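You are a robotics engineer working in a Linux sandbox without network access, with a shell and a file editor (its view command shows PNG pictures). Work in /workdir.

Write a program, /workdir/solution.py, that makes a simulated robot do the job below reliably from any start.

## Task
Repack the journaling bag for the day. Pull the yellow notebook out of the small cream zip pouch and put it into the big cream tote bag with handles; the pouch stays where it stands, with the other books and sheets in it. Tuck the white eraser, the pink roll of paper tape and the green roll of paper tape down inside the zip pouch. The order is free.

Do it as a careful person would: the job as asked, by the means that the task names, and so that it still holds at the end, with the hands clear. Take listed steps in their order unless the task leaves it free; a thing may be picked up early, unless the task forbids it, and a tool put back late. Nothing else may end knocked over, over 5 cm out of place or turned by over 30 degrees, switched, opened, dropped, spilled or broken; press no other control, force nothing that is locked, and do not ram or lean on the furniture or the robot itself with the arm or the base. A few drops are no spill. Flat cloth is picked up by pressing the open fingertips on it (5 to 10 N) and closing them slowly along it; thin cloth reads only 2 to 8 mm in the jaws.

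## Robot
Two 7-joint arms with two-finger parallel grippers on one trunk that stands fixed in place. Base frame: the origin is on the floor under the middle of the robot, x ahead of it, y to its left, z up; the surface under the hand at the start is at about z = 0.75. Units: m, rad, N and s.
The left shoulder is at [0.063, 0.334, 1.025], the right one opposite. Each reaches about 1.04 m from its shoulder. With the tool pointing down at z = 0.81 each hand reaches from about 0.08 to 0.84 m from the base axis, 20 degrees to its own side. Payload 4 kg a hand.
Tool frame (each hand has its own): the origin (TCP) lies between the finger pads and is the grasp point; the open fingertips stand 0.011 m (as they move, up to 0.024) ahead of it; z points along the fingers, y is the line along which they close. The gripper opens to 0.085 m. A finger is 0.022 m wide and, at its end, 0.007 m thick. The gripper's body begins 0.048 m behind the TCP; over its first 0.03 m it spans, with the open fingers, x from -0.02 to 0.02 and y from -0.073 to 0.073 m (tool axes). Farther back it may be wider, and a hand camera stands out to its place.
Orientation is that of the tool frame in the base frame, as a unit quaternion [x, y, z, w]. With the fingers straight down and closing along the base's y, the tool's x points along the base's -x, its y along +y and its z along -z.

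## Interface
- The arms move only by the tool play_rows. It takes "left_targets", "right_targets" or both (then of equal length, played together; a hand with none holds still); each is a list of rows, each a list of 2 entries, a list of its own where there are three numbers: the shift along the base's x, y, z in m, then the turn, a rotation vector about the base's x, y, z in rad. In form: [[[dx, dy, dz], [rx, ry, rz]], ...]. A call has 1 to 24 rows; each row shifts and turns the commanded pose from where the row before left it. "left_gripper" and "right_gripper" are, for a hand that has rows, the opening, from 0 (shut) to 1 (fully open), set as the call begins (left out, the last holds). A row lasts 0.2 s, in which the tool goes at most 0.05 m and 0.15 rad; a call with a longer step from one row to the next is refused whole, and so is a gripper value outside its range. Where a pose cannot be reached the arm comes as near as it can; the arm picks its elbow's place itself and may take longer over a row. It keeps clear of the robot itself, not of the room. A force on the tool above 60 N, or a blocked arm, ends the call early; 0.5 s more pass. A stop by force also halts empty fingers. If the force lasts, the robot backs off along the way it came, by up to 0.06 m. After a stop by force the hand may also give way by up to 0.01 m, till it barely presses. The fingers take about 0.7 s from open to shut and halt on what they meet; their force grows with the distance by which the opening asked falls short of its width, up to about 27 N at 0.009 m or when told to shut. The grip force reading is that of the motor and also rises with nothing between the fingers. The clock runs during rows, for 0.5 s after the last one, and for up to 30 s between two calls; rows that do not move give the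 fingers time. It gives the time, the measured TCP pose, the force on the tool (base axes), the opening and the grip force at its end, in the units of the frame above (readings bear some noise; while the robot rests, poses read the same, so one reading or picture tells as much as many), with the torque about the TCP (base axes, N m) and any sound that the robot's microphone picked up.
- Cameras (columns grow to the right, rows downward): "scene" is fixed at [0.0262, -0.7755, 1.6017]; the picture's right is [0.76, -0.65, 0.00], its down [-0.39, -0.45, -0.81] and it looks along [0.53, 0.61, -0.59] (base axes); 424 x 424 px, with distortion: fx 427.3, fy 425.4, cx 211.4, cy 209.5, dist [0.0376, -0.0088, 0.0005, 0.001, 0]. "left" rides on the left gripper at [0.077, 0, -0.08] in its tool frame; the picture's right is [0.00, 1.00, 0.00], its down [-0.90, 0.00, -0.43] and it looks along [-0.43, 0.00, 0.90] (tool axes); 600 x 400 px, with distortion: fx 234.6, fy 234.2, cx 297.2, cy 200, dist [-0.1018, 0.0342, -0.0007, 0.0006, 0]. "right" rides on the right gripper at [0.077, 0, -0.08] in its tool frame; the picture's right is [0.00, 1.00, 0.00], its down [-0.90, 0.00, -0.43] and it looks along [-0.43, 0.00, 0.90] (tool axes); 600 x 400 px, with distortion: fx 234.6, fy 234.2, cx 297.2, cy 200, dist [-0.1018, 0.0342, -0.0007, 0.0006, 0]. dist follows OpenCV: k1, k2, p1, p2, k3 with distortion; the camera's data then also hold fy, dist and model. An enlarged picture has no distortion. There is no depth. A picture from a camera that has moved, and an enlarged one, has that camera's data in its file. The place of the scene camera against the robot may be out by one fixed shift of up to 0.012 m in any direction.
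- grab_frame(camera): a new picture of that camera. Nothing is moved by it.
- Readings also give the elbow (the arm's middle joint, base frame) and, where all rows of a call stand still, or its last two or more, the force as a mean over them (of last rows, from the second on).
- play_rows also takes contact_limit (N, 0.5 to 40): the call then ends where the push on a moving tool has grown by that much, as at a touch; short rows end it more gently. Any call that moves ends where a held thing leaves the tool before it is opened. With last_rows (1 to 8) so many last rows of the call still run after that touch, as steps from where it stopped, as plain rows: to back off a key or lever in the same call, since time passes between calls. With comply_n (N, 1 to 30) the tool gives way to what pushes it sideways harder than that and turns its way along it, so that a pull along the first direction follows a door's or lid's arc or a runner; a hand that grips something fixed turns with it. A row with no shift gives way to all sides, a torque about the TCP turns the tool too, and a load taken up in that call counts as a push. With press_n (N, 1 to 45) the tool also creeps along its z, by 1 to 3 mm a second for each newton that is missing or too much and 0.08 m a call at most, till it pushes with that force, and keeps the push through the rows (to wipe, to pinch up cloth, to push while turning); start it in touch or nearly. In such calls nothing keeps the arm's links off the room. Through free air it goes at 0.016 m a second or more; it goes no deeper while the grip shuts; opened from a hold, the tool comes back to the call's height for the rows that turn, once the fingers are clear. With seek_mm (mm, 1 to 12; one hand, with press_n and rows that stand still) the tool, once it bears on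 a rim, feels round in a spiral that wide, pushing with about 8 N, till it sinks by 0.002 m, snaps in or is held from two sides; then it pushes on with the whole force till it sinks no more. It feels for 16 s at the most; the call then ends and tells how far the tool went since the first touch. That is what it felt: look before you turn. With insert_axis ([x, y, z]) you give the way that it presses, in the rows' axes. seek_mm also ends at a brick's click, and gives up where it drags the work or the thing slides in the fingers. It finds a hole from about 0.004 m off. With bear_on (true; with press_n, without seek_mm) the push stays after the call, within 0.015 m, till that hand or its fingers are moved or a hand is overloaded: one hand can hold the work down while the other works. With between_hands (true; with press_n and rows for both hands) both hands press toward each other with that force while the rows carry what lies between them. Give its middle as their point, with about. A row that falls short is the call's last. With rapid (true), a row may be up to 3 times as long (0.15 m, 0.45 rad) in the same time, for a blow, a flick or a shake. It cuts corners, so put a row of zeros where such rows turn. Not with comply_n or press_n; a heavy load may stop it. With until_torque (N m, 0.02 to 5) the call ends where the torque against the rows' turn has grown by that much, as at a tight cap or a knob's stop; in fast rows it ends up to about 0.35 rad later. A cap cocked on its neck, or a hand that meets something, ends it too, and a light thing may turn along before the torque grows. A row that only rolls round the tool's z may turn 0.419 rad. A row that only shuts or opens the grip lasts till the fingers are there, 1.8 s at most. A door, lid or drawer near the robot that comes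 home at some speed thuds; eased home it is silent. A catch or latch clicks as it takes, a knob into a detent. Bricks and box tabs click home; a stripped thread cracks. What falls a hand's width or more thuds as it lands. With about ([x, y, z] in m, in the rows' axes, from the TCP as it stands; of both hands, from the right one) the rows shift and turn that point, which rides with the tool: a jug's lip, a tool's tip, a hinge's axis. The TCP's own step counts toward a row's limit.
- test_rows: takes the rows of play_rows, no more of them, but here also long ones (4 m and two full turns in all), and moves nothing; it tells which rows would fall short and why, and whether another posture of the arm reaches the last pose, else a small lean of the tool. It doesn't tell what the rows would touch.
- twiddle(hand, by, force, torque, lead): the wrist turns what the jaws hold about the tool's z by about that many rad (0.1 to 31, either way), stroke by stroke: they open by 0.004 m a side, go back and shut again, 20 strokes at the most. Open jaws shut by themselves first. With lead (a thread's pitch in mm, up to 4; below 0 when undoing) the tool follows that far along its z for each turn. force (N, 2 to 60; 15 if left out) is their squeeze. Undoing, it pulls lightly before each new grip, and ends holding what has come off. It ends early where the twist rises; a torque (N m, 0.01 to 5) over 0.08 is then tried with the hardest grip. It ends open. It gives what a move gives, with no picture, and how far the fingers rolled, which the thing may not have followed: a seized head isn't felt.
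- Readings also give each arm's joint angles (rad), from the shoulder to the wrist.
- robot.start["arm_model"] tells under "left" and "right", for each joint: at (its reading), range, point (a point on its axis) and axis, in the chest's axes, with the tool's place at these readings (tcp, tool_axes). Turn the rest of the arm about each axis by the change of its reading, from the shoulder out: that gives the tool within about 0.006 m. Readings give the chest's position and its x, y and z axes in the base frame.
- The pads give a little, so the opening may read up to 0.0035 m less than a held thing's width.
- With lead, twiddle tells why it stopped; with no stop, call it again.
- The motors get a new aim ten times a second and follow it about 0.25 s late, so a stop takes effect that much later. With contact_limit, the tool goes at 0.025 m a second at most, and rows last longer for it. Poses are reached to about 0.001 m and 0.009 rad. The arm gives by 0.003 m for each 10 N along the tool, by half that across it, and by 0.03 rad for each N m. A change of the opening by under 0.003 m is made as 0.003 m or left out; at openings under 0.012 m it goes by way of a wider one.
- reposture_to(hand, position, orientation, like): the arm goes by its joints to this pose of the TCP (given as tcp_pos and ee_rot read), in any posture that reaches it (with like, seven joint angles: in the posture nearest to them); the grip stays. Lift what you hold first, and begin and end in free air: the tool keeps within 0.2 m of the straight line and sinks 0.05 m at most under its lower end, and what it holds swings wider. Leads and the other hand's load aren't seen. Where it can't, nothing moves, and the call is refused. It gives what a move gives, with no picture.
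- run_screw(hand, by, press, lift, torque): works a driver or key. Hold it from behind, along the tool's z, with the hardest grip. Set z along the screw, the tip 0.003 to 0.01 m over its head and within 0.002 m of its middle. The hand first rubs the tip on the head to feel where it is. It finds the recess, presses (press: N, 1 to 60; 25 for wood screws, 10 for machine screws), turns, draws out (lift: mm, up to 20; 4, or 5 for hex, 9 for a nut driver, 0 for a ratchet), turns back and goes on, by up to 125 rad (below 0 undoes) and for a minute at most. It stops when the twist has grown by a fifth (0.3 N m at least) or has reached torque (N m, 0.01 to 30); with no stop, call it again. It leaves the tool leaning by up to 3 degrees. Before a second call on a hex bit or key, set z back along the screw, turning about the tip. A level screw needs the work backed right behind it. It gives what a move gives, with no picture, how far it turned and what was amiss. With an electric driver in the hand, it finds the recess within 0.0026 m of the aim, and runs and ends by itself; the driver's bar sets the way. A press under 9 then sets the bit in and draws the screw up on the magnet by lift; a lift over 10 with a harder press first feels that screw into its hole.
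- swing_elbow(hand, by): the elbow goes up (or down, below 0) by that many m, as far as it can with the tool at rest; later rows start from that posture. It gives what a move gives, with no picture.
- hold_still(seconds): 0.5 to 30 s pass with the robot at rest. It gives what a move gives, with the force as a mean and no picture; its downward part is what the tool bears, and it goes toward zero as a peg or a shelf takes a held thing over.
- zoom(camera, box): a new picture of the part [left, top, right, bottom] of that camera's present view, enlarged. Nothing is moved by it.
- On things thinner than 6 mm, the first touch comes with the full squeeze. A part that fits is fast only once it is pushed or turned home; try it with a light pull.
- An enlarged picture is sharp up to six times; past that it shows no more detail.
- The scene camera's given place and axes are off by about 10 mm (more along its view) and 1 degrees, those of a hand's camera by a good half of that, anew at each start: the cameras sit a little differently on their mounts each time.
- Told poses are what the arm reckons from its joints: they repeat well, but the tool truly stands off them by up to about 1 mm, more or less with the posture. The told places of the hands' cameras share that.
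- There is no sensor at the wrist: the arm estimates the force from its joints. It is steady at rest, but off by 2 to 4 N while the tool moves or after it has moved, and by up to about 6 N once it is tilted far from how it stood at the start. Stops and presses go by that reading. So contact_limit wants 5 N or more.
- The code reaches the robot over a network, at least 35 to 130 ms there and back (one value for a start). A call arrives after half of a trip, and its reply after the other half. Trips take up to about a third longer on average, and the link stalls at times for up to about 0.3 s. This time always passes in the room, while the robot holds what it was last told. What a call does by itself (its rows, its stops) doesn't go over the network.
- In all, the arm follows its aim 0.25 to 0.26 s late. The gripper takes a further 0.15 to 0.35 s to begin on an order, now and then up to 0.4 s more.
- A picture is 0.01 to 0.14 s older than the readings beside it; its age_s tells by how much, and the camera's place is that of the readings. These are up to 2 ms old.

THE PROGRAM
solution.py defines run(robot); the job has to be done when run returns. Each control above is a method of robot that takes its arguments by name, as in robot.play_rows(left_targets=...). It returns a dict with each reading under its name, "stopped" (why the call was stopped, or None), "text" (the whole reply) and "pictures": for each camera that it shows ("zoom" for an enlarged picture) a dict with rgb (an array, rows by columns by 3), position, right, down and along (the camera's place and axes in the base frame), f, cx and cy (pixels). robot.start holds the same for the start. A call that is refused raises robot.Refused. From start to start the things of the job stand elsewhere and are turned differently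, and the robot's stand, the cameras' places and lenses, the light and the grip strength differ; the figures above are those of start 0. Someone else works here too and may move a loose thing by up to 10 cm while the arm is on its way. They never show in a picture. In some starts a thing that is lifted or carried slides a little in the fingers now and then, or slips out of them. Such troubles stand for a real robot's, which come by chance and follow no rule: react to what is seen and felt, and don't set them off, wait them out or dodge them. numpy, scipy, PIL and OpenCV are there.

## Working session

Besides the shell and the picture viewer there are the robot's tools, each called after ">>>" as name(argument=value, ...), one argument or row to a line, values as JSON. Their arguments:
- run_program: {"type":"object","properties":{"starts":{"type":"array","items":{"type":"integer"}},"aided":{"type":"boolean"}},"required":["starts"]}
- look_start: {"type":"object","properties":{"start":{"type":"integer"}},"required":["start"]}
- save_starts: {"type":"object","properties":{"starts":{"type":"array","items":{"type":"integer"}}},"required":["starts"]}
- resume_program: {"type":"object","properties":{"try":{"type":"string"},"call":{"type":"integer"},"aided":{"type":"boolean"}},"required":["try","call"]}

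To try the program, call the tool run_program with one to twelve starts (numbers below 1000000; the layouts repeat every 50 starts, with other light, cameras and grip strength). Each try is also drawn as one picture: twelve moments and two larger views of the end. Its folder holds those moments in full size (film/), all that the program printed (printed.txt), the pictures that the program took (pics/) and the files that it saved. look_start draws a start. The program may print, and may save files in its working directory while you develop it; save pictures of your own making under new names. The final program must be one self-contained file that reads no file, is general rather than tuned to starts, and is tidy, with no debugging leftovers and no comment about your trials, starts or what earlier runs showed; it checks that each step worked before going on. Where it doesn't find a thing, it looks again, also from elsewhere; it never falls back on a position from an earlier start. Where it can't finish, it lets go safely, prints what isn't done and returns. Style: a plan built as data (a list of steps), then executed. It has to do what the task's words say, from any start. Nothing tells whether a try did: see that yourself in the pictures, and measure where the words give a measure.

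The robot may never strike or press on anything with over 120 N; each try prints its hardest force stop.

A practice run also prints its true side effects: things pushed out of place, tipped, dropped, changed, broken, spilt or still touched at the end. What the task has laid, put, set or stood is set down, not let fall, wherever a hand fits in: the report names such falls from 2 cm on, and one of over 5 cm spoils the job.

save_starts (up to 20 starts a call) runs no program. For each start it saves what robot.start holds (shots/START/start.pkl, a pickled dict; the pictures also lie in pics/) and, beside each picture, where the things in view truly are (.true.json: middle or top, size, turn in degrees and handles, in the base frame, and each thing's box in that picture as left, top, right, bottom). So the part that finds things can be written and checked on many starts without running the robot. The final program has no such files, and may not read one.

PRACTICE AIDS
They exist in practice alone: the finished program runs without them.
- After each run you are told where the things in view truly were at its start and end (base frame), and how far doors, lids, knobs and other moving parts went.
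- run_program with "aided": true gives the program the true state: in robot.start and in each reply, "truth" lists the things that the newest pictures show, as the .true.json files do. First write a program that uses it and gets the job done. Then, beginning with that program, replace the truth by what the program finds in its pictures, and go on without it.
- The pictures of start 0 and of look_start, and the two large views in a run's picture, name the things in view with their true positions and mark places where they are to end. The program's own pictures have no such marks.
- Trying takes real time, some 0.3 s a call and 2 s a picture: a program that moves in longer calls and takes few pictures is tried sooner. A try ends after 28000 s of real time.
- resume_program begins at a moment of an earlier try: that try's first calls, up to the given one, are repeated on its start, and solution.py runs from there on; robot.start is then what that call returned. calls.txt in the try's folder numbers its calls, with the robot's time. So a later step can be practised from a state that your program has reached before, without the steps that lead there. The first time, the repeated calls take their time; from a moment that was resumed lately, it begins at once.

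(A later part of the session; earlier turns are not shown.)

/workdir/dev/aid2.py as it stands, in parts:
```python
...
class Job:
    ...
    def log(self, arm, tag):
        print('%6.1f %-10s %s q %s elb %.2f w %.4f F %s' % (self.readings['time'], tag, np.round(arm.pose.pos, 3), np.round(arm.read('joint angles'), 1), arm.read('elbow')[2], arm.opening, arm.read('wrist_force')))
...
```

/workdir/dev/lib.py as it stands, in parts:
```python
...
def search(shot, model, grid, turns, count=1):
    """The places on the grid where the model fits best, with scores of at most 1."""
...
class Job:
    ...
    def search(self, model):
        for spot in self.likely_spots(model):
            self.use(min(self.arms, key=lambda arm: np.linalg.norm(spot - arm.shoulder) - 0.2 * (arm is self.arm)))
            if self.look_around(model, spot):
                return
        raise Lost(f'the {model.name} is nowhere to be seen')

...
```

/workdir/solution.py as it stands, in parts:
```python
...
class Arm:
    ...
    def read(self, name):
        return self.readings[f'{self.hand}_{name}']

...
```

View /workdir/v/a.png

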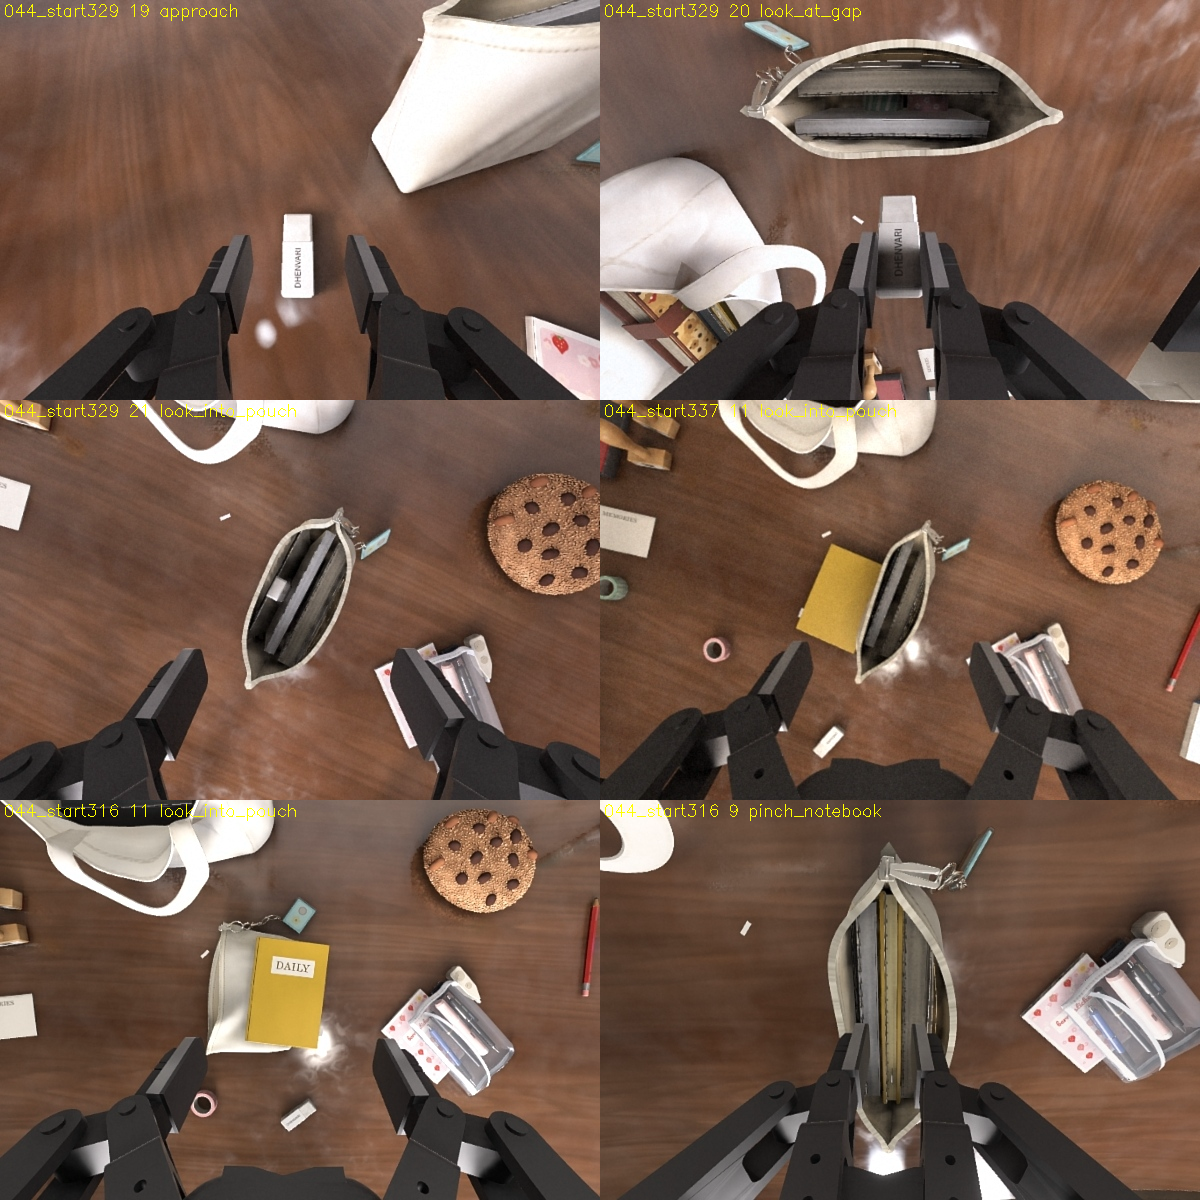

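```bash
cd /workdir/runs; for d in 03[0-8]_* 044_*; do [ -f $d/log.txt ] && grep -H "inhand" $d/log.txt; done | python3 -c "
import sys,re
n=0
for l in sys.stdin:
    m=re.search(r'inhand \[(.*?)\]',l); v=[float(x) for x in m.group(1).split()]; n+=1
    if max(map(abs,v))>2.5 and '044_start316' not in l: print(l.strip().replace('/log.txt',''))
print(n)"; echo; grep -H -B3 "held thing left" 038_*/log.txt 044_*/log.txt 035_*/log.txt 2>/dev/null| grep -v 044_start316 | grep -v TROUBLE | cut -c1-150 | sed 's/\/log.txt//; s/stopped in row/row/; s/the held thing left the tool; the commanded pose//' | head -90
```

```text
034_start280: 162.0   look 13 stow_notebook left w 13.7 inhand [-1.5  0.1  3.4] tilt 61 yaw 178.0
034_start296: 135.2   look 10 stow_notebook left w 13.7 inhand [-2.   0.6  9.3] tilt 60 yaw 178.0
034_start296: 173.5   look 14 look_at_gap left w 41.3 inhand [-5.6  0.3  4.8] tilt 56 yaw 11.0
034_start296: 182.9   look 15 look_at_gap left w 41.3 inhand [-6.5 -0.2  6.5] tilt 46 yaw 14.0
034_start296: 196.4   look 16 look_at_gap left w 41.3 inhand [-5.   0.5  7.1] tilt 31 yaw 20.0
044_start329: 292.1   look 20 look_at_gap right w 22.0 inhand [-7.7  0.4  6.7] tilt 71 yaw -93.0
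044_start332: 417.6   look 28 look_at_gap right w 22.1 inhand [-3.  -0.6  2.8] tilt 59 yaw -98.0
044_start337: 426.9   look 39 look_at_gap right w 21.9 inhand [-3.  -0.1  2.4] tilt 58 yaw 83.0
248

038_start306- 215.0   hold w 42.0 dz 0.6
038_start306- 215.0 tuck green roll
038_start306- 215.0 look_at_gap
038_start306: 218.4   STOPPED row 15 (right hand):  [ 690.6   49.6 1009.9]
038_start306- 218.4   TEXT heard: thud
--
038_start314- 243.9   hold w 62.2 dz 1.2
038_start314- 243.9 tuck eraser
038_start314- 243.9 look_at_gap
038_start314: 245.8   STOPPED row 7 (right hand):   [369.8 -82.5 943.3]
038_start314- 245.8   TEXT heard: thud
--
038_start317- 110.0   hold w 13.7 dz 0.7
038_start317- 110.0 deepen_grip
038_start317- 110.0 lift_notebook
038_start317: 111.3   STOPPED row 3 (right hand):   [ 668.  -251.9  888.8]
--
038_start317- 247.6   hold w 41.2 dz -1.1
038_start317- 247.6 tuck green roll
038_start317- 247.6 look_at_gap
038_start317: 252.7   STOPPED row 24 (right hand):  [ 673.6 -173.4 1010.8]
038_start317- 252.7   TEXT heard: thud
--
038_start317- 278.7   hold w 41.2 dz 0.6
038_start317- 278.7 tuck green roll
038_start317- 278.7 look_at_gap
038_start317: 280.6   STOPPED row 8 (right hand):   [635.1 -74.2 997.8]
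038_start317- 280.6   TEXT heard: thud
--
038_start318- 213.1   hold w 42.0 dz 0.5
038_start318- 213.1 tuck green roll
038_start318- 213.1 look_at_gap
038_start318: 217.1   STOPPED row 17 (right hand):  [ 667.6 -171.5 1010.5]
038_start318- 217.1   TEXT heard: thud
--
038_start324- 272.2   hold w 22.1 dz -0.3
038_start324- 272.2 tuck eraser
038_start324- 272.2 look_at_gap
038_start324: 274.2   STOPPED row 7 (left hand):  i [512.6  64.2 974.5]
038_start324- 274.2   TEXT heard: thud
--
--
--
--
--
--
--
--
--
--
044_start325- 123.3   lower -0.7 [-0.8, -0.3, -1.0]
044_start325- 125.1   hold w 13.1 dz -19.7
044_start325- 125.1 stow_notebook
044_start325: 126.2   STOPPED row 3 (right hand):   [ 667.9 -253.  1000.8]
--
044_start332- 335.3   hold w 22.1 dz 0.1
044_start332- 335.3 tuck eraser
044_start332- 335.3 look_at_gap
044_start332: 336.5   STOPPED row 4 (right hand):   [ 448.4 -208.1  879.8]
--
044_start332- 380.6   hold w 22.1 dz 0.3
044_start332- 380.6 tuck eraser
044_start332- 380.6 look_at_gap
044_start332: 382.2   STOPPED row 5 (right hand):   [ 464.6 -186.2  908.2]
--
044_start337- 127.8   lower -0.8 [0.5, 0.3, 0.9]
044_start337- 129.6   hold w 13.6 dz -19.6
044_start337- 129.6 stow_notebook
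044_start337: 131.0   STOPPED row 3 (right hand):   [ 666.7 -150.8  999.9]
--
044_start338- 100.7   hold w 13.6 dz 0.2
044_start338- 100.7 deepen_grip
044_start338- 100.7 lift_notebook
044_start338: 102.1   STOPPED row 3 (right hand):   [ 668.4 -151.2  887.8]
--
035_start251- 281.7   hold w 22.1 dz 0.6
035_start251- 281.7 tuck eraser
035_start251- 281.7 look_at_gap
035_start251: 283.0   STOPPED row 4 (left hand):  i [428.1 -18.4 886. ]
--
035_start257- 108.2   lower 0.9 [-0.2, 0.5, 0.0]
035_start257- 109.8   hold w 13.2 dz 1.2
035_start257- 109.8 lift_notebook yellow notebook
035_start257: 112.2   STOPPED row 4 (right hand):   [ 666.1 -152.7  938.9]
--
035_start257- 153.7 regrip_notebook yellow notebook
035_start257- 156.8   lower -0.2 [-0.1, 1.2, 0.2]
035_start257- 158.8   hold w 13.6 dz -19.1
035_start257: 160.2   STOPPED row 3 (right hand):   [ 665.4 -152.8 1001.3]
--
```

```bash
cd /workdir/dev; ls; cat x8.py; ls ../runs/044_start316 ../runs/044_start316/film
```

```text
aid1.py
aid2.py
arm.py
base.py
build.sh
cam.py
d2.py
data.py
dbg.py
e1.py
e10.py
e2.py
e3.py
e4.py
e5.py
e6.py
e7.py
e8.py
e9.py
er.npy
feas.py
find.py
find_v2.py
find_v3.py
find_v4.py
geo.py
grid.py
head.py
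job.py
job_v1.py
job_v2.py
job_v3.py
job_v4.py
lay.py
lib.py
mean.pkl
mont.py
show.py
t1.py
t10.py
t11.py
t12.py
t13.py
t14.py
t15.py
t16.py
t17.py
t18.py
t19.py
t2.py
t20.py
t21.py
t22.py
t23.py
t24.py
t25.py
t26.py
t27.py
t28.py
t29.py
t3.py
t30.py
t4.py
t5.py
t6.py
t7.py
t8.py
t9.py
x1.py
x2.py
x3.py
x4.py
x5.py
x6.py
x7.py
x7h.py
x8.py
x9.py

def run(robot):
    job = Job(robot); _S['job'] = job; job.arm = job.arms[1]
    job.arms[0].mount[:] = [-0.00129, -0.002785, 0.00282, -0.00119, 0.00504, 0.00614]
    job.arms[1].mount[:] = [-0.00059, 0.0020, -0.00844, -0.003057, -0.00033, 0.003017]
    job.places[POUCH] = POUCH.at([0.6717, -0.156], rad(-7.6))
    job.places[PLANNER] = PLANNER.at([0.9732, 0.0286], rad(90))
    job.lookalikes = {POUCH: [], PLANNER: []}
    for step in PLAN[1:3]: print(step.aim, carry_out(job, step))
    pickle.dump(_S['saved'], open('saved.pkl', 'wb'))
    print(open('log.txt').read())
../runs/044_start316:
calls.txt
film
film.png
log.txt
pics
printed.txt
saved.pkl
solution.py

../runs/044_start316/film:
00_0s.png
01_56s.png
02_105s.png
03_150s.png
04_221s.png
05_281s.png
06_390s.png
07_488s.png
08_672s.png
09_923s.png
10_1025s.png
11_1141s.png
```

```bash
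cd /workdir/dev; cat > x10.py <<'EOF'
import numpy as np, cv2
def run(robot):
    s = robot.start
    print('t', s['time'], 'pos', s['right_tcp_pos'], 'w', s['right_grip_width'], 'F', s['right_wrist_force'], s['right_wrist_torque'], s.get('stopped'))
    a = robot.grab_frame(camera='right')
    for t in a.get('truth') or []:
        if t['name'] in ('yellow notebook', 'canvas zip pouch', 'grey notebook', 'white memo book', 'yellow notebook cover'): print({k: v for k, v in t.items() if k not in ('box', 'size', 'handles')})
    z = robot.zoom(camera='scene', box=[190, 70, 340, 220])
    for t in z.get('truth') or []:
        if t['name'] in ('yellow notebook', 'canvas zip pouch', 'grey notebook', 'white memo book', 'yellow notebook cover'): print({k: v for k, v in t.items() if k not in ('box', 'size', 'handles')})
EOF
cp x10.py ../solution.py; python - <<'EOF'
import json
print(open('/workdir/runs/044_start316/printed.txt').read()[:300])
EOF
```

```text
move the yellow notebook from the pouch into the tote: the fingers do not hold it
move the yellow notebook from the pouch into the tote: it does not show in the tote
move the yellow notebook from the pouch into the tote: it does not show in the tote
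move the yellow notebook from the pouch into the t
```

>>> resume_program(
  try="044_start316",
  call=43,
  aided=true,
)

```text
start 316: the program ran to its end; ended at 122 s after 2 calls; force stops 0; side effects: yellow notebook is still touched; picture: runs/045_start316/film.png
truly, at the start (base frame, m): yellow notebook middle [0.677, -0.356, 0.808], turned 82.0 degrees; canvas tote bag middle [0.968, -0.176, 0.834]; eraser middle [0.469, -0.354, 0.756], turned -53.0 degrees; canvas zip pouch middle [0.671, -0.355, 0.808]; washi tape roll middle [0.493, -0.193, 0.757], turned -125.0 degrees; washi tape roll middle [0.315, 0.085, 0.757], turned -47.0 degrees
truly, at the end (base frame, m): yellow notebook middle [0.671, -0.361, 0.911], turned -136.0 degrees; canvas tote bag middle [0.968, -0.176, 0.834]; eraser middle [0.469, -0.354, 0.756], turned -53.0 degrees; canvas zip pouch middle [0.671, -0.356, 0.808]; washi tape roll middle [0.493, -0.193, 0.757], turned -125.0 degrees; washi tape roll middle [0.315, 0.085, 0.757], turned -47.0 degrees; yellow notebook cover middle [0.671, -0.354, 0.91], turned to 0.0 degrees (shut 0.0, open 180.0); pouch zip slider middle [0.765, -0.366, 0.875], turned 166.0 degrees; zip pull middle [0.761, -0.377, 0.869], turned to 25.0 degrees (shut 0.0, open 25.0); key ring middle [0.761, -0.386, 0.853], turned to -22.7 degrees (shut 0.0, open 120.0); kraft card middle [0.666, -0.382, 0.807], its own corners [[0.621, -0.377, 0.751], [0.711, -0.389, 0.751], [0.711, -0.386, 0.863], [0.622, -0.375, 0.863]], 12% lying open; sticker sheet middle [0.662, -0.38, 0.807], its own corners [[0.605, -0.374, 0.751], [0.72, -0.388, 0.751], [0.72, -0.386, 0.862], [0.605, -0.371, 0.862]], 9% lying open; sticker sheet middle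 [0.663, -0.379, 0.805], its own corners [[0.602, -0.372, 0.751], [0.723, -0.387, 0.751], [0.723, -0.385, 0.859], [0.602, -0.371, 0.859]], 10% lying open; white memo book cover middle [0.68, -0.336, 0.804], turned to -0.0 degrees (shut 0.0, open 180.0); white memo book middle [0.679, -0.342, 0.803], turned -96.0 degrees; grey notebook middle [0.67, -0.37, 0.802], turned 94.0 degrees
truly, parts that move: yellow notebook cover turns from 0 (shut) to 180 (open) degrees: 0 at the start, 0 to 0 on the way, 0 at the end; zip pull turns from 0 (shut) to 25 (open) degrees: -5.7 at the start, -6 to 25 on the way, 25 at the end; lobster clasp turns from 0 (shut) to 110 (open) degrees: -1.8 at the start, -15.1 to -1.8 on the way, -11.4 at the end; flowered planner strap turns from 0 (shut) to 90 (open) degrees: -0 at the start, -0 to -0 on the way, -0 at the end; flowered planner cover turns from 0 (shut) to 180 (open) degrees: 0 at the start, 0 to 0 on the way, 0 at the end; black journal cover turns from 0 (shut) to 180 (open) degrees: 1 at the start, 1 to 1 on the way, 1 at the end; key ring turns from 0 (shut) to 120 (open) degrees: -22.7 at the start, -22.7 to -22.7 on the way, -22.7 at the end; white memo book cover turns from 0 (shut) to 180 (open) degrees: -0 at the start, -0 to -0 on the way, -0 at the end
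t 121.8 pos [0.669, -0.3527, 0.9872] w 0.0065 F [-0.2, -0.5, 2.1] [0.14, 0.01, -0.13] stopped in row 1 (right hand): the force on the tool changed by as much as was asked; the commanded pose now lies on the row's line, as far along as the tool got
{'name': 'yellow notebook', 'centre': [0.671, -0.361, 0.911], 'yaw': -134.0, 'tilt': 90, 'foot_top_z': [0.854, 0.969]}
{'name': 'canvas zip pouch', 'centre': [0.671, -0.356, 0.808], 'corners': [[0.759, -0.335, 0.75], [0.592, -0.313, 0.751], [0.583, -0.376, 0.75], [0.751, -0.399, 0.75]], 'top_z': 0.878}
{'name': 'yellow notebook cover', 'centre': [0.671, -0.354, 0.91], 'moves': 'turns', 'axis': [-1.0, 0.01, -0.01], 'pivot': [0.672, -0.353, 0.857], 'now': 0.0, 'shut_open': [0.0, 180.0]}
{'name': 'white memo book', 'centre': [0.679, -0.342, 0.803], 'yaw': -96.0, 'tilt': 88, 'foot_top_z': [0.751, 0.855]}
{'name': 'grey notebook', 'centre': [0.67, -0.37, 0.802], 'yaw': 93.0, 'tilt': 90, 'foot_top_z': [0.751, 0.854]}
{'name': 'yellow notebook', 'centre': [0.671, -0.361, 0.911], 'yaw': -135.0, 'tilt': 90, 'foot_top_z': [0.854, 0.969]}
{'name': 'canvas zip pouch', 'centre': [0.671, -0.356, 0.808], 'corners': [[0.759, -0.335, 0.75], [0.592, -0.313, 0.751], [0.583, -0.376, 0.75], [0.751, -0.399, 0.75]], 'top_z': 0.878}
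{'name': 'yellow notebook cover', 'centre': [0.671, -0.354, 0.91], 'moves': 'turns', 'axis': [-1.0, 0.01, -0.01], 'pivot': [0.672, -0.353, 0.857], 'now': 0.0, 'shut_open': [0.0, 180.0]}
{'name': 'white memo book', 'centre': [0.679, -0.342, 0.803], 'yaw': -96.0, 'tilt': 88, 'foot_top_z': [0.751, 0.855]}
{'name': 'grey notebook', 'centre': [0.67, -0.37, 0.802], 'yaw': 94.0, 'tilt': 90, 'foot_top_z': [0.751, 0.854]}
```

>>> resume_program(
  try="044_start316",
  call=44,
  aided=true,
)

```text
start 316: the program ran to its end; ended at 124 s after 2 calls; force stops 0; side effects: yellow notebook is still touched; picture: runs/046_start316/film.png
truly, at the start (base frame, m): yellow notebook middle [0.677, -0.356, 0.808], turned 82.0 degrees; canvas tote bag middle [0.968, -0.176, 0.834]; eraser middle [0.469, -0.354, 0.756], turned -53.0 degrees; canvas zip pouch middle [0.671, -0.355, 0.808]; washi tape roll middle [0.493, -0.193, 0.757], turned -125.0 degrees; washi tape roll middle [0.315, 0.085, 0.757], turned -47.0 degrees
truly, at the end (base frame, m): yellow notebook middle [0.671, -0.362, 0.911], turned -104.0 degrees; canvas tote bag middle [0.968, -0.176, 0.834]; eraser middle [0.469, -0.354, 0.756], turned -53.0 degrees; canvas zip pouch middle [0.671, -0.356, 0.808]; washi tape roll middle [0.493, -0.193, 0.757], turned -125.0 degrees; washi tape roll middle [0.315, 0.085, 0.757], turned -47.0 degrees; yellow notebook cover middle [0.671, -0.355, 0.91], turned to 0.0 degrees (shut 0.0, open 180.0); pouch zip slider middle [0.765, -0.366, 0.875], turned 166.0 degrees; zip pull middle [0.761, -0.377, 0.869], turned to 25.0 degrees (shut 0.0, open 25.0); key ring middle [0.761, -0.386, 0.853], turned to -22.3 degrees (shut 0.0, open 120.0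); kraft card middle [0.666, -0.382, 0.807], its own corners [[0.621, -0.377, 0.751], [0.711, -0.389, 0.751], [0.711, -0.386, 0.863], [0.622, -0.375, 0.863]], 12% lying open; sticker sheet middle [0.662, -0.38, 0.807], its own corners [[0.605, -0.374, 0.751], [0.72, -0.388, 0.751], [0.72, -0.386, 0.862], [0.605, -0.372, 0.862]], 9% lying open; sticker sheet middle [0.663, -0.379, 0.805], its own corners [[0.602, -0.372, 0.751], [0.723, -0.387, 0.751], [0.723, -0.386, 0.859], [0.602, -0.371, 0.859]], 10% lying open; white memo book cover middle [0.68, -0.336, 0.804], turned to -0.0 degrees (shut 0.0, open 180.0); white memo book middle [0.679, -0.342, 0.803], turned -96.0 degrees; lobster clasp middle [0.762, -0.391, 0.83], turned to -10.9 degrees (shut 0.0, open 110.0)
truly, parts that move: yellow notebook cover turns from 0 (shut) to 180 (open) degrees: 0 at the start, 0 to 0 on the way, 0 at the end; zip pull turns from 0 (shut) to 25 (open) degrees: 25 at the start, 25 to 25 on the way, 25 at the end; key ring turns from 0 (shut) to 120 (open) degrees: -23 at the start, -23 to -22.3 on the way, -22.3 at the end; grey notebook cover turns from 0 (shut) to 180 (open) degrees: 0.1 at the start, 0.1 to 0.1 on the way, 0.1 at the end; white memo book cover turns from 0 (shut) to 180 (open) degrees: -0 at the start, -0 to -0 on the way, -0 at the end; lobster clasp turns from 0 (shut) to 110 (open) degrees: -10.9 at the start, -10.9 to -10.9 on the way, -10.9 at the end
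t 123.2 pos [0.6687, -0.3526, 0.987] w 0.0144 F [0.3, -0.5, 2.2] [0.12, 0.0, -0.13] None
{'name': 'yellow notebook', 'centre': [0.671, -0.362, 0.911], 'yaw': -103.0, 'tilt': 89, 'foot_top_z': [0.854, 0.969]}
{'name': 'canvas zip pouch', 'centre': [0.671, -0.356, 0.808], 'corners': [[0.759, -0.335, 0.75], [0.592, -0.313, 0.751], [0.583, -0.376, 0.75], [0.751, -0.399, 0.75]], 'top_z': 0.878}
{'name': 'yellow notebook cover', 'centre': [0.671, -0.355, 0.91], 'moves': 'turns', 'axis': [-1.0, 0.01, -0.01], 'pivot': [0.672, -0.354, 0.857], 'now': 0.0, 'shut_open': [0.0, 180.0]}
{'name': 'white memo book', 'centre': [0.679, -0.342, 0.803], 'yaw': -96.0, 'tilt': 88, 'foot_top_z': [0.751, 0.855]}
{'name': 'yellow notebook', 'centre': [0.671, -0.362, 0.911], 'yaw': -104.0, 'tilt': 89, 'foot_top_z': [0.854, 0.969]}
{'name': 'canvas zip pouch', 'centre': [0.671, -0.356, 0.808], 'corners': [[0.759, -0.335, 0.75], [0.592, -0.313, 0.751], [0.583, -0.376, 0.75], [0.751, -0.399, 0.75]], 'top_z': 0.878}
{'name': 'yellow notebook cover', 'centre': [0.671, -0.355, 0.91], 'moves': 'turns', 'axis': [-1.0, 0.01, -0.01], 'pivot': [0.672, -0.354, 0.857], 'now': 0.0, 'shut_open': [0.0, 180.0]}
{'name': 'white memo book', 'centre': [0.679, -0.342, 0.803], 'yaw': -96.0, 'tilt': 88, 'foot_top_z': [0.751, 0.855]}
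```

>>> resume_program(
  try="044_start316",
  call=46,
  aided=true,
)

```text
start 316: the program ran to its end; ended at 126 s after 2 calls; force stops 0; side effects: pouch slider was pushed out of place; memo book was pushed out of place; grey notebook was pushed out of place; sticker album was pushed out of place; pouch was pushed out of place; sticker sheet was pushed out of place; picture: runs/047_start316/film.png
truly, at the start (base frame, m): yellow notebook middle [0.677, -0.356, 0.808], turned 82.0 degrees; canvas tote bag middle [0.968, -0.176, 0.834]; eraser middle [0.469, -0.354, 0.756], turned -53.0 degrees; canvas zip pouch middle [0.671, -0.355, 0.808]; washi tape roll middle [0.493, -0.193, 0.757], turned -125.0 degrees; washi tape roll middle [0.315, 0.085, 0.757], turned -47.0 degrees
truly, at the end (base frame, m): yellow notebook middle [0.676, -0.347, 0.792], turned -99.0 degrees; canvas tote bag middle [0.968, -0.176, 0.834]; eraser middle [0.469, -0.354, 0.756], turned -53.0 degrees; canvas zip pouch middle [0.681, -0.291, 0.769]; washi tape roll middle [0.493, -0.193, 0.757], turned -125.0 degrees; washi tape roll middle [0.315, 0.085, 0.757], turned -47.0 degrees; yellow notebook cover middle [0.676, -0.346, 0.799], turned to -0.0 degrees (shut 0.0, open 180.0); grey notebook middle [0.679, -0.296, 0.777], turned 82.0 degrees; white memo book middle [0.684, -0.287, 0.763], turned 82.0 degrees; key ring middle [0.783, -0.268, 0.782], turned to -0.3 degrees (shut 0.0, open 120.0); lobster clasp middle [0.787, -0.288, 0.771], turned to 21.8 degrees (shut 0.0, open 110.0); zip pull middle [0.784, -0.252, 0.782], turned to 25.0 degrees (shut 0.0, open 25.0); swivel eye middle [0.792, -0.301, 0.761], turned to -34.5 degrees (shut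 0.0, open 175.0); pouch zip slider middle [0.784, -0.243, 0.773], turned 175.0 degrees; chain link middle [0.799, -0.31, 0.757], turned to -36.5 degrees (shut 0.0, open 110.0); jump ring middle [0.804, -0.323, 0.758], turned to -38.0 degrees (shut 0.0, open 110.0)
truly, parts that move: yellow notebook cover turns from 0 (shut) to 180 (open) degrees: 0 at the start, 0 to 0 on the way, -0 at the end; zip pull turns from 0 (shut) to 25 (open) degrees: 25 at the start, 25 to 25 on the way, 25 at the end; key ring turns from 0 (shut) to 120 (open) degrees: -23 at the start, -23 to 1.3 on the way, -0.3 at the end; grey notebook cover turns from 0 (shut) to 180 (open) degrees: 0.1 at the start, -0 to 1.6 on the way, -0 at the end; white memo book cover turns from 0 (shut) to 180 (open) degrees: -0 at the start, -0 to -0 on the way, -0 at the end; jump ring turns from 0 (shut) to 110 (open) degrees: 26.3 at the start, -38 to 26.3 on the way, -38 at the end; lobster clasp turns from 0 (shut) to 110 (open) degrees: -5.9 at the start, -5.9 to 21.8 on the way, 21.8 at the end; swivel eye turns from 0 (shut) to 175 (open) degrees: -16.5 at the start, -34.5 to -16.5 on the way, -34.5 at the end
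t 125.5 pos [0.6695, -0.3532, 0.9867] w 0.0139 F [0.2, -1.3, 0.4] [0.24, 0.01, -0.09] stopped in row 2 (right hand): the force on the tool changed by as much as was asked; the commanded pose now lies on the row's line, as far along as the tool got
{'name': 'yellow notebook', 'centre': [0.676, -0.347, 0.792], 'yaw': -99.0, 'tilt': 2, 'foot_top_z': [0.784, 0.799]}
{'name': 'canvas zip pouch', 'centre': [0.681, -0.292, 0.77], 'corners': [[0.792, -0.244, 0.772], [0.587, -0.214, 0.787], [0.591, -0.346, 0.788], [0.754, -0.369, 0.785]], 'top_z': 0.805}
{'name': 'yellow notebook cover', 'centre': [0.676, -0.347, 0.799], 'moves': 'turns', 'axis': [-0.99, 0.15, 0.01], 'pivot': [0.684, -0.294, 0.8], 'now': -0.0, 'shut_open': [0.0, 180.0]}
{'name': 'yellow notebook', 'centre': [0.676, -0.347, 0.792], 'yaw': -99.0, 'tilt': 2, 'foot_top_z': [0.785, 0.799]}
{'name': 'canvas zip pouch', 'centre': [0.681, -0.291, 0.769], 'corners': [[0.792, -0.244, 0.771], [0.587, -0.214, 0.786], [0.591, -0.345, 0.787], [0.754, -0.368, 0.785]], 'top_z': 0.804}
{'name': 'yellow notebook cover', 'centre': [0.676, -0.346, 0.799], 'moves': 'turns', 'axis': [-0.99, 0.15, 0.01], 'pivot': [0.684, -0.294, 0.8], 'now': -0.0, 'shut_open': [0.0, 180.0]}
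```

>>> resume_program(
  try="044_start316",
  call=47,
  aided=true,
)

```text
start 316: the program ran to its end; ended at 127 s after 2 calls; force stops 0; side effects: pouch slider was pushed out of place; memo book was pushed out of place; grey notebook was pushed out of place; sticker album was pushed out of place; pouch was pushed out of place; sticker sheet was pushed out of place; picture: runs/048_start316/film.png
truly, at the start (base frame, m): yellow notebook middle [0.677, -0.356, 0.808], turned 82.0 degrees; canvas tote bag middle [0.968, -0.176, 0.834]; eraser middle [0.469, -0.354, 0.756], turned -53.0 degrees; canvas zip pouch middle [0.671, -0.355, 0.808]; washi tape roll middle [0.493, -0.193, 0.757], turned -125.0 degrees; washi tape roll middle [0.315, 0.085, 0.757], turned -47.0 degrees
truly, at the end (base frame, m): yellow notebook middle [0.676, -0.347, 0.792], turned -99.0 degrees; canvas tote bag middle [0.968, -0.176, 0.834]; eraser middle [0.469, -0.354, 0.756], turned -53.0 degrees; canvas zip pouch middle [0.681, -0.291, 0.769]; washi tape roll middle [0.493, -0.193, 0.757], turned -125.0 degrees; washi tape roll middle [0.315, 0.085, 0.757], turned -47.0 degrees; yellow notebook cover middle [0.676, -0.346, 0.799], turned to -0.0 degrees (shut 0.0, open 180.0); grey notebook middle [0.679, -0.296, 0.777], turned 82.0 degrees; white memo book middle [0.684, -0.287, 0.763], turned 82.0 degrees; key ring middle [0.783, -0.268, 0.782], turned to -0.3 degrees (shut 0.0, open 120.0); lobster clasp middle [0.787, -0.288, 0.77], turned to 22.9 degrees (shut 0.0, open 110.0); zip pull middle [0.784, -0.252, 0.781], turned to 25.0 degrees (shut 0.0, open 25.0); swivel eye middle [0.793, -0.301, 0.76], turned to -36.1 degrees (shut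 0.0, open 175.0); pouch zip slider middle [0.784, -0.243, 0.773], turned 175.0 degrees; chain link middle [0.799, -0.31, 0.757], turned to -33.2 degrees (shut 0.0, open 110.0); jump ring middle [0.804, -0.322, 0.757], turned to -45.4 degrees (shut 0.0, open 110.0)
truly, parts that move: yellow notebook cover turns from 0 (shut) to 180 (open) degrees: 0 at the start, 0 to 0 on the way, -0 at the end; zip pull turns from 0 (shut) to 25 (open) degrees: 25 at the start, 25 to 25 on the way, 25 at the end; key ring turns from 0 (shut) to 120 (open) degrees: -23 at the start, -23 to -0.3 on the way, -0.3 at the end; grey notebook cover turns from 0 (shut) to 180 (open) degrees: 0.1 at the start, -0 to 1.6 on the way, -0 at the end; white memo book cover turns from 0 (shut) to 180 (open) degrees: -0 at the start, -0 to -0 on the way, -0 at the end; jump ring turns from 0 (shut) to 110 (open) degrees: 26.3 at the start, -45.4 to 26.3 on the way, -45.4 at the end; lobster clasp turns from 0 (shut) to 110 (open) degrees: -5.9 at the start, -5.9 to 22.9 on the way, 22.9 at the end; black sticker album cover turns from 0 (shut) to 180 (open) degrees: 0.4 at the start, 0.4 to 0.4 on the way, 0.4 at the end
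t 126.9 pos [0.6683, -0.3531, 0.9867] w 0.0173 F [0.9, -1.3, 0.0] [0.2, 0.18, -0.04] None
{'name': 'yellow notebook', 'centre': [0.676, -0.347, 0.792], 'yaw': -99.0, 'tilt': 1, 'foot_top_z': [0.785, 0.799]}
{'name': 'canvas zip pouch', 'centre': [0.681, -0.291, 0.769], 'corners': [[0.792, -0.244, 0.771], [0.587, -0.214, 0.786], [0.591, -0.345, 0.787], [0.754, -0.368, 0.785]], 'top_z': 0.804}
{'name': 'yellow notebook cover', 'centre': [0.676, -0.346, 0.799], 'moves': 'turns', 'axis': [-0.99, 0.15, 0.01], 'pivot': [0.684, -0.294, 0.8], 'now': -0.0, 'shut_open': [0.0, 180.0]}
{'name': 'yellow notebook', 'centre': [0.676, -0.347, 0.792], 'yaw': -99.0, 'tilt': 1, 'foot_top_z': [0.785, 0.799]}
{'name': 'canvas zip pouch', 'centre': [0.681, -0.291, 0.769], 'corners': [[0.792, -0.244, 0.771], [0.587, -0.214, 0.786], [0.591, -0.345, 0.787], [0.754, -0.368, 0.785]], 'top_z': 0.804}
{'name': 'yellow notebook cover', 'centre': [0.676, -0.346, 0.799], 'moves': 'turns', 'axis': [-0.99, 0.15, 0.01], 'pivot': [0.684, -0.294, 0.8], 'now': -0.0, 'shut_open': [0.0, 180.0]}
```

```bash
cd /workdir/dev; grep -n -E " (12[4-9]|13[0-4])\.[0-9] s" ../runs/044_start337/calls.txt; grep -n -E " (12[3-9])\.[0-9] s" ../runs/044_start325/calls.txt; sed -n 22,50p ../runs/044_start325/log.txt | cut -c1-200
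cat > x10.py <<'EOF'
import numpy as np, cv2
def run(robot):
    s = robot.start
    print('t', s['time'], 'pos', s['right_tcp_pos'], 'w', s['right_grip_width'], 'F', s['right_wrist_force'], s['right_wrist_torque'], s.get('stopped'))
    for k in range(4):
        a = robot.grab_frame(camera='right')
        print(a['time'], [(t['centre'], t.get('tilt'), t.get('foot_top_z')) for t in a.get('truth') or [] if t['name'] == 'yellow notebook'])
        robot.hold_still(seconds=0.5)
EOF
cp x10.py ../solution.py
```

```text
44:44 124.4 s play_rows
45:45 126.3 s play_rows
46:46 127.8 s play_rows
47:47 129.6 s play_rows
48:48 131.0 s play_rows
49:49 132.7 s play_rows
50:50 133.7 s play_rows
46:46 123.3 s play_rows
47:47 125.1 s play_rows
48:48 126.2 s play_rows
49:49 127.8 s play_rows
50:50 128.8 s play_rows
 107.4   look 9 pinch_notebook right w 21.7 
 107.4   book: second look - first [-0.5  0.1] yaw -8.0 352.4 first - true [-0.8  1. ]
 112.2   lower 0.9 [-0.2, 0.4, 2.2]
 114.0   hold w 13.7 dz 1.1
 114.0 deepen_grip
 114.0 lift_notebook
 116.8 stand_notebook
 120.1   lower 0.1 [-0.3, -0.4, 0.3]
 120.1 regrip_notebook
 123.3   lower -0.7 [-0.8, -0.3, -1.0]
 125.1   hold w 13.1 dz -19.7
 125.1 stow_notebook
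 126.2   STOPPED stopped in row 3 (right hand): the held thing left the tool; the commanded pose  [ 667.9 -253.  1000.8]
 126.2   TROUBLE in stow_notebook Trouble('the right arm was stopped: stopped in row 3 (right hand): the held thing left the tool; the commanded pose is now the measured one') w 0.0 [ 667.9 -253.  100
 126.2 recover
 127.8 park
 131.6   unwind right True [-0.7 -0.1 -0.1  1.5 -0.1  1.5  0.1]
 133.8 pinch_notebook
 133.8   grasp right head -7 pitch 10 side 0 width 13 tilt 0 shift 0 cost 0.76
 141.7   look 10 look_into_tote right w 85.1 
 141.7   spot tote at [972.6 -70.6]  score 0.61 moved [-0.8  0. ] err [4.6 5.4]
 141.7 notebook_in_pouch
 146.5   look 11 look_into_pouch right w 85.1 
 146.5   spot pouch at [ 670.5 -255.2]  score 0.53 moved [-1.6  0.2] err [-0.5  0.8]
 146.5   grasp right head 1 pitch 10 side 0 width 13 tilt 0 shift 0 cost 0.76
 151.2   look 12 pinch_notebook right w 31.9 
 151.2   book: second look - first [4.5 0. ] yaw 0.5 0.3 first - true [-2.  -1.1]
 156.6   lower -0.8 [0.7, -0.1, 0.0]
 158.5   hold w 13.1 dz -0.6
```

>>> resume_program(
  try="044_start337",
  call=48,
  aided=true,
)

```text
start 337: the program crashed; ended at 131 s after 1 calls; force stops 0; side effects: yellow notebook was dropped, not set down; yellow notebook was let fall 15 cm into its place; picture: runs/049_start337/film.png
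truly, at the start (base frame, m): yellow notebook middle [0.677, -0.156, 0.808], turned 82.0 degrees; canvas tote bag middle [0.968, 0.024, 0.834]; eraser middle [0.401, -0.111, 0.756], turned 156.0 degrees; canvas zip pouch middle [0.671, -0.155, 0.808]; washi tape roll middle [0.497, 0.128, 0.757], turned 170.0 degrees; washi tape roll middle [0.545, 0.354, 0.757], turned 160.0 degrees; sticker sheet middle [0.663, -0.179, 0.807], its own corners [[0.605, -0.173, 0.751], [0.72, -0.189, 0.751], [0.72, -0.185, 0.862], [0.606, -0.17, 0.862]], 10% lying open; sticker sheet middle [0.663, -0.178, 0.805], its own corners [[0.602, -0.171, 0.751], [0.723, -0.187, 0.751], [0.723, -0.185, 0.859], [0.603, -0.169, 0.859]], 10% lying open; kraft card middle [0.666, -0.182, 0.807], its own corners [[0.621, -0.177, 0.751], [0.711, -0.189, 0.751], [0.711, -0.185, 0.863], [0.622, -0.173, 0.863]], 11% lying open; grey notebook middle [0.67, -0.17, 0.802], turned 83.0 degrees; grey notebook cover middle [0.671, -0.162, 0.803], turned to -0.0 degrees (shut 0.0, open 180.0); yellow notebook cover middle [0.678, -0.149, 0.807], turned to 0.0 degrees (shut 0.0, open 180.0); zip pull middle [0.759, -0.178, 0.877], turned to -5.7 degrees (shut 0.0, open 25.0); white memo book middle [0.679, -0.14, 0.803], turned -89.0 degrees; white memo book cover middle [0.68, -0.133, 0.804], turned to -0.0 degrees (shut 0.0, open 180.0); black sticker album cover middle [0.679, -0.128, 0.8], turned to -0.0 degrees (shut 0.0, open 180.0)
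truly, at the end (base frame, m): yellow notebook middle [0.651, -0.071, 0.797], turned 90.0 degrees; canvas tote bag middle [0.968, 0.024, 0.834]; eraser middle [0.401, -0.111, 0.756], turned 156.0 degrees; canvas zip pouch middle [0.671, -0.155, 0.808]; washi tape roll middle [0.497, 0.128, 0.757], turned 170.0 degrees; washi tape roll middle [0.545, 0.354, 0.757], turned 160.0 degrees; pouch zip slider middle [0.767, -0.164, 0.874], turned 168.0 degrees; zip pull middle [0.763, -0.175, 0.869], turned to 25.0 degrees (shut 0.0, open 25.0); key ring middle [0.763, -0.183, 0.853], turned to -10.0 degrees (shut 0.0, open 120.0); kraft card middle [0.667, -0.175, 0.807], its own corners [[0.621, -0.178, 0.751], [0.711, -0.188, 0.751], [0.713, -0.17, 0.862], [0.624, -0.16, 0.862]], 25% lying open; sticker sheet middle [0.663, -0.173, 0.806], its own corners [[0.605, -0.174, 0.751], [0.72, -0.189, 0.751], [0.722, -0.171, 0.861], [0.607, -0.156, 0.861]], 22% lying open; sticker sheet middle [0.663, -0.17, 0.805], its own corners [[0.602, -0.171, 0.751], [0.723, -0.185, 0.751], [0.725, -0.17, 0.858], [0.603, -0.156, 0.858]], 21% lying open; grey notebook middle [0.671, -0.163, 0.803], turned 83.0 degrees; white memo book cover middle [0.68, -0.135, 0.804], turned to -0.0 degrees (shut 0.0, open 180.0); grey notebook cover middle [0.671, -0.155, 0.802], turned to 0.0 degrees (shut 0.0, open 180.0); white memo book middle [0.679, -0.141, 0.803], turned -96.0 degrees
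truly, parts that move: grey notebook cover turns from 0 (shut) to 180 (open) degrees: -0 at the start, -0 to -0 on the way, 0 at the end; yellow notebook cover turns from 0 (shut) to 180 (open) degrees: 0 at the start, 0 to 0 on the way, -0 at the end; zip pull turns from 0 (shut) to 25 (open) degrees: -5.7 at the start, -5.7 to 25 on the way, 25 at the end; white memo book cover turns from 0 (shut) to 180 (open) degrees: -0 at the start, -0 to -0 on the way, -0 at the end; black sticker album cover turns from 0 (shut) to 180 (open) degrees: -0 at the start, -0 to -0 on the way, -0 at the end; pink sticker book cover turns from 0 (shut) to 180 (open) degrees: -0 at the start, -0 to -0 on the way, -0 at the end; lobster clasp turns from 0 (shut) to 110 (open) degrees: -1.8 at the start, -17.3 to -0.7 on the way, -0.7 at the end; flowered planner strap turns from 0 (shut) to 90 (open) degrees: -0 at the start, -0 to -0 on the way, -0 at the end
t 131.0 pos [0.6667, -0.1508, 1.0] w 0.0 F [-1.7, -0.1, -0.5] [-0.04, -0.2, 0.05] stopped in row 3 (right hand): the held thing left the tool; the commanded pose is now the measured one
Traceback (most recent call last):
  File "solution.py", line 7, in run
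    print(a['time'], [(t['centre'], t.get('tilt'), t.get('foot_top_z')) for t in a.get('truth') or [] if t['name'] == 'yellow notebook'])
          ~^^^^^^^^
KeyError: 'time'
```

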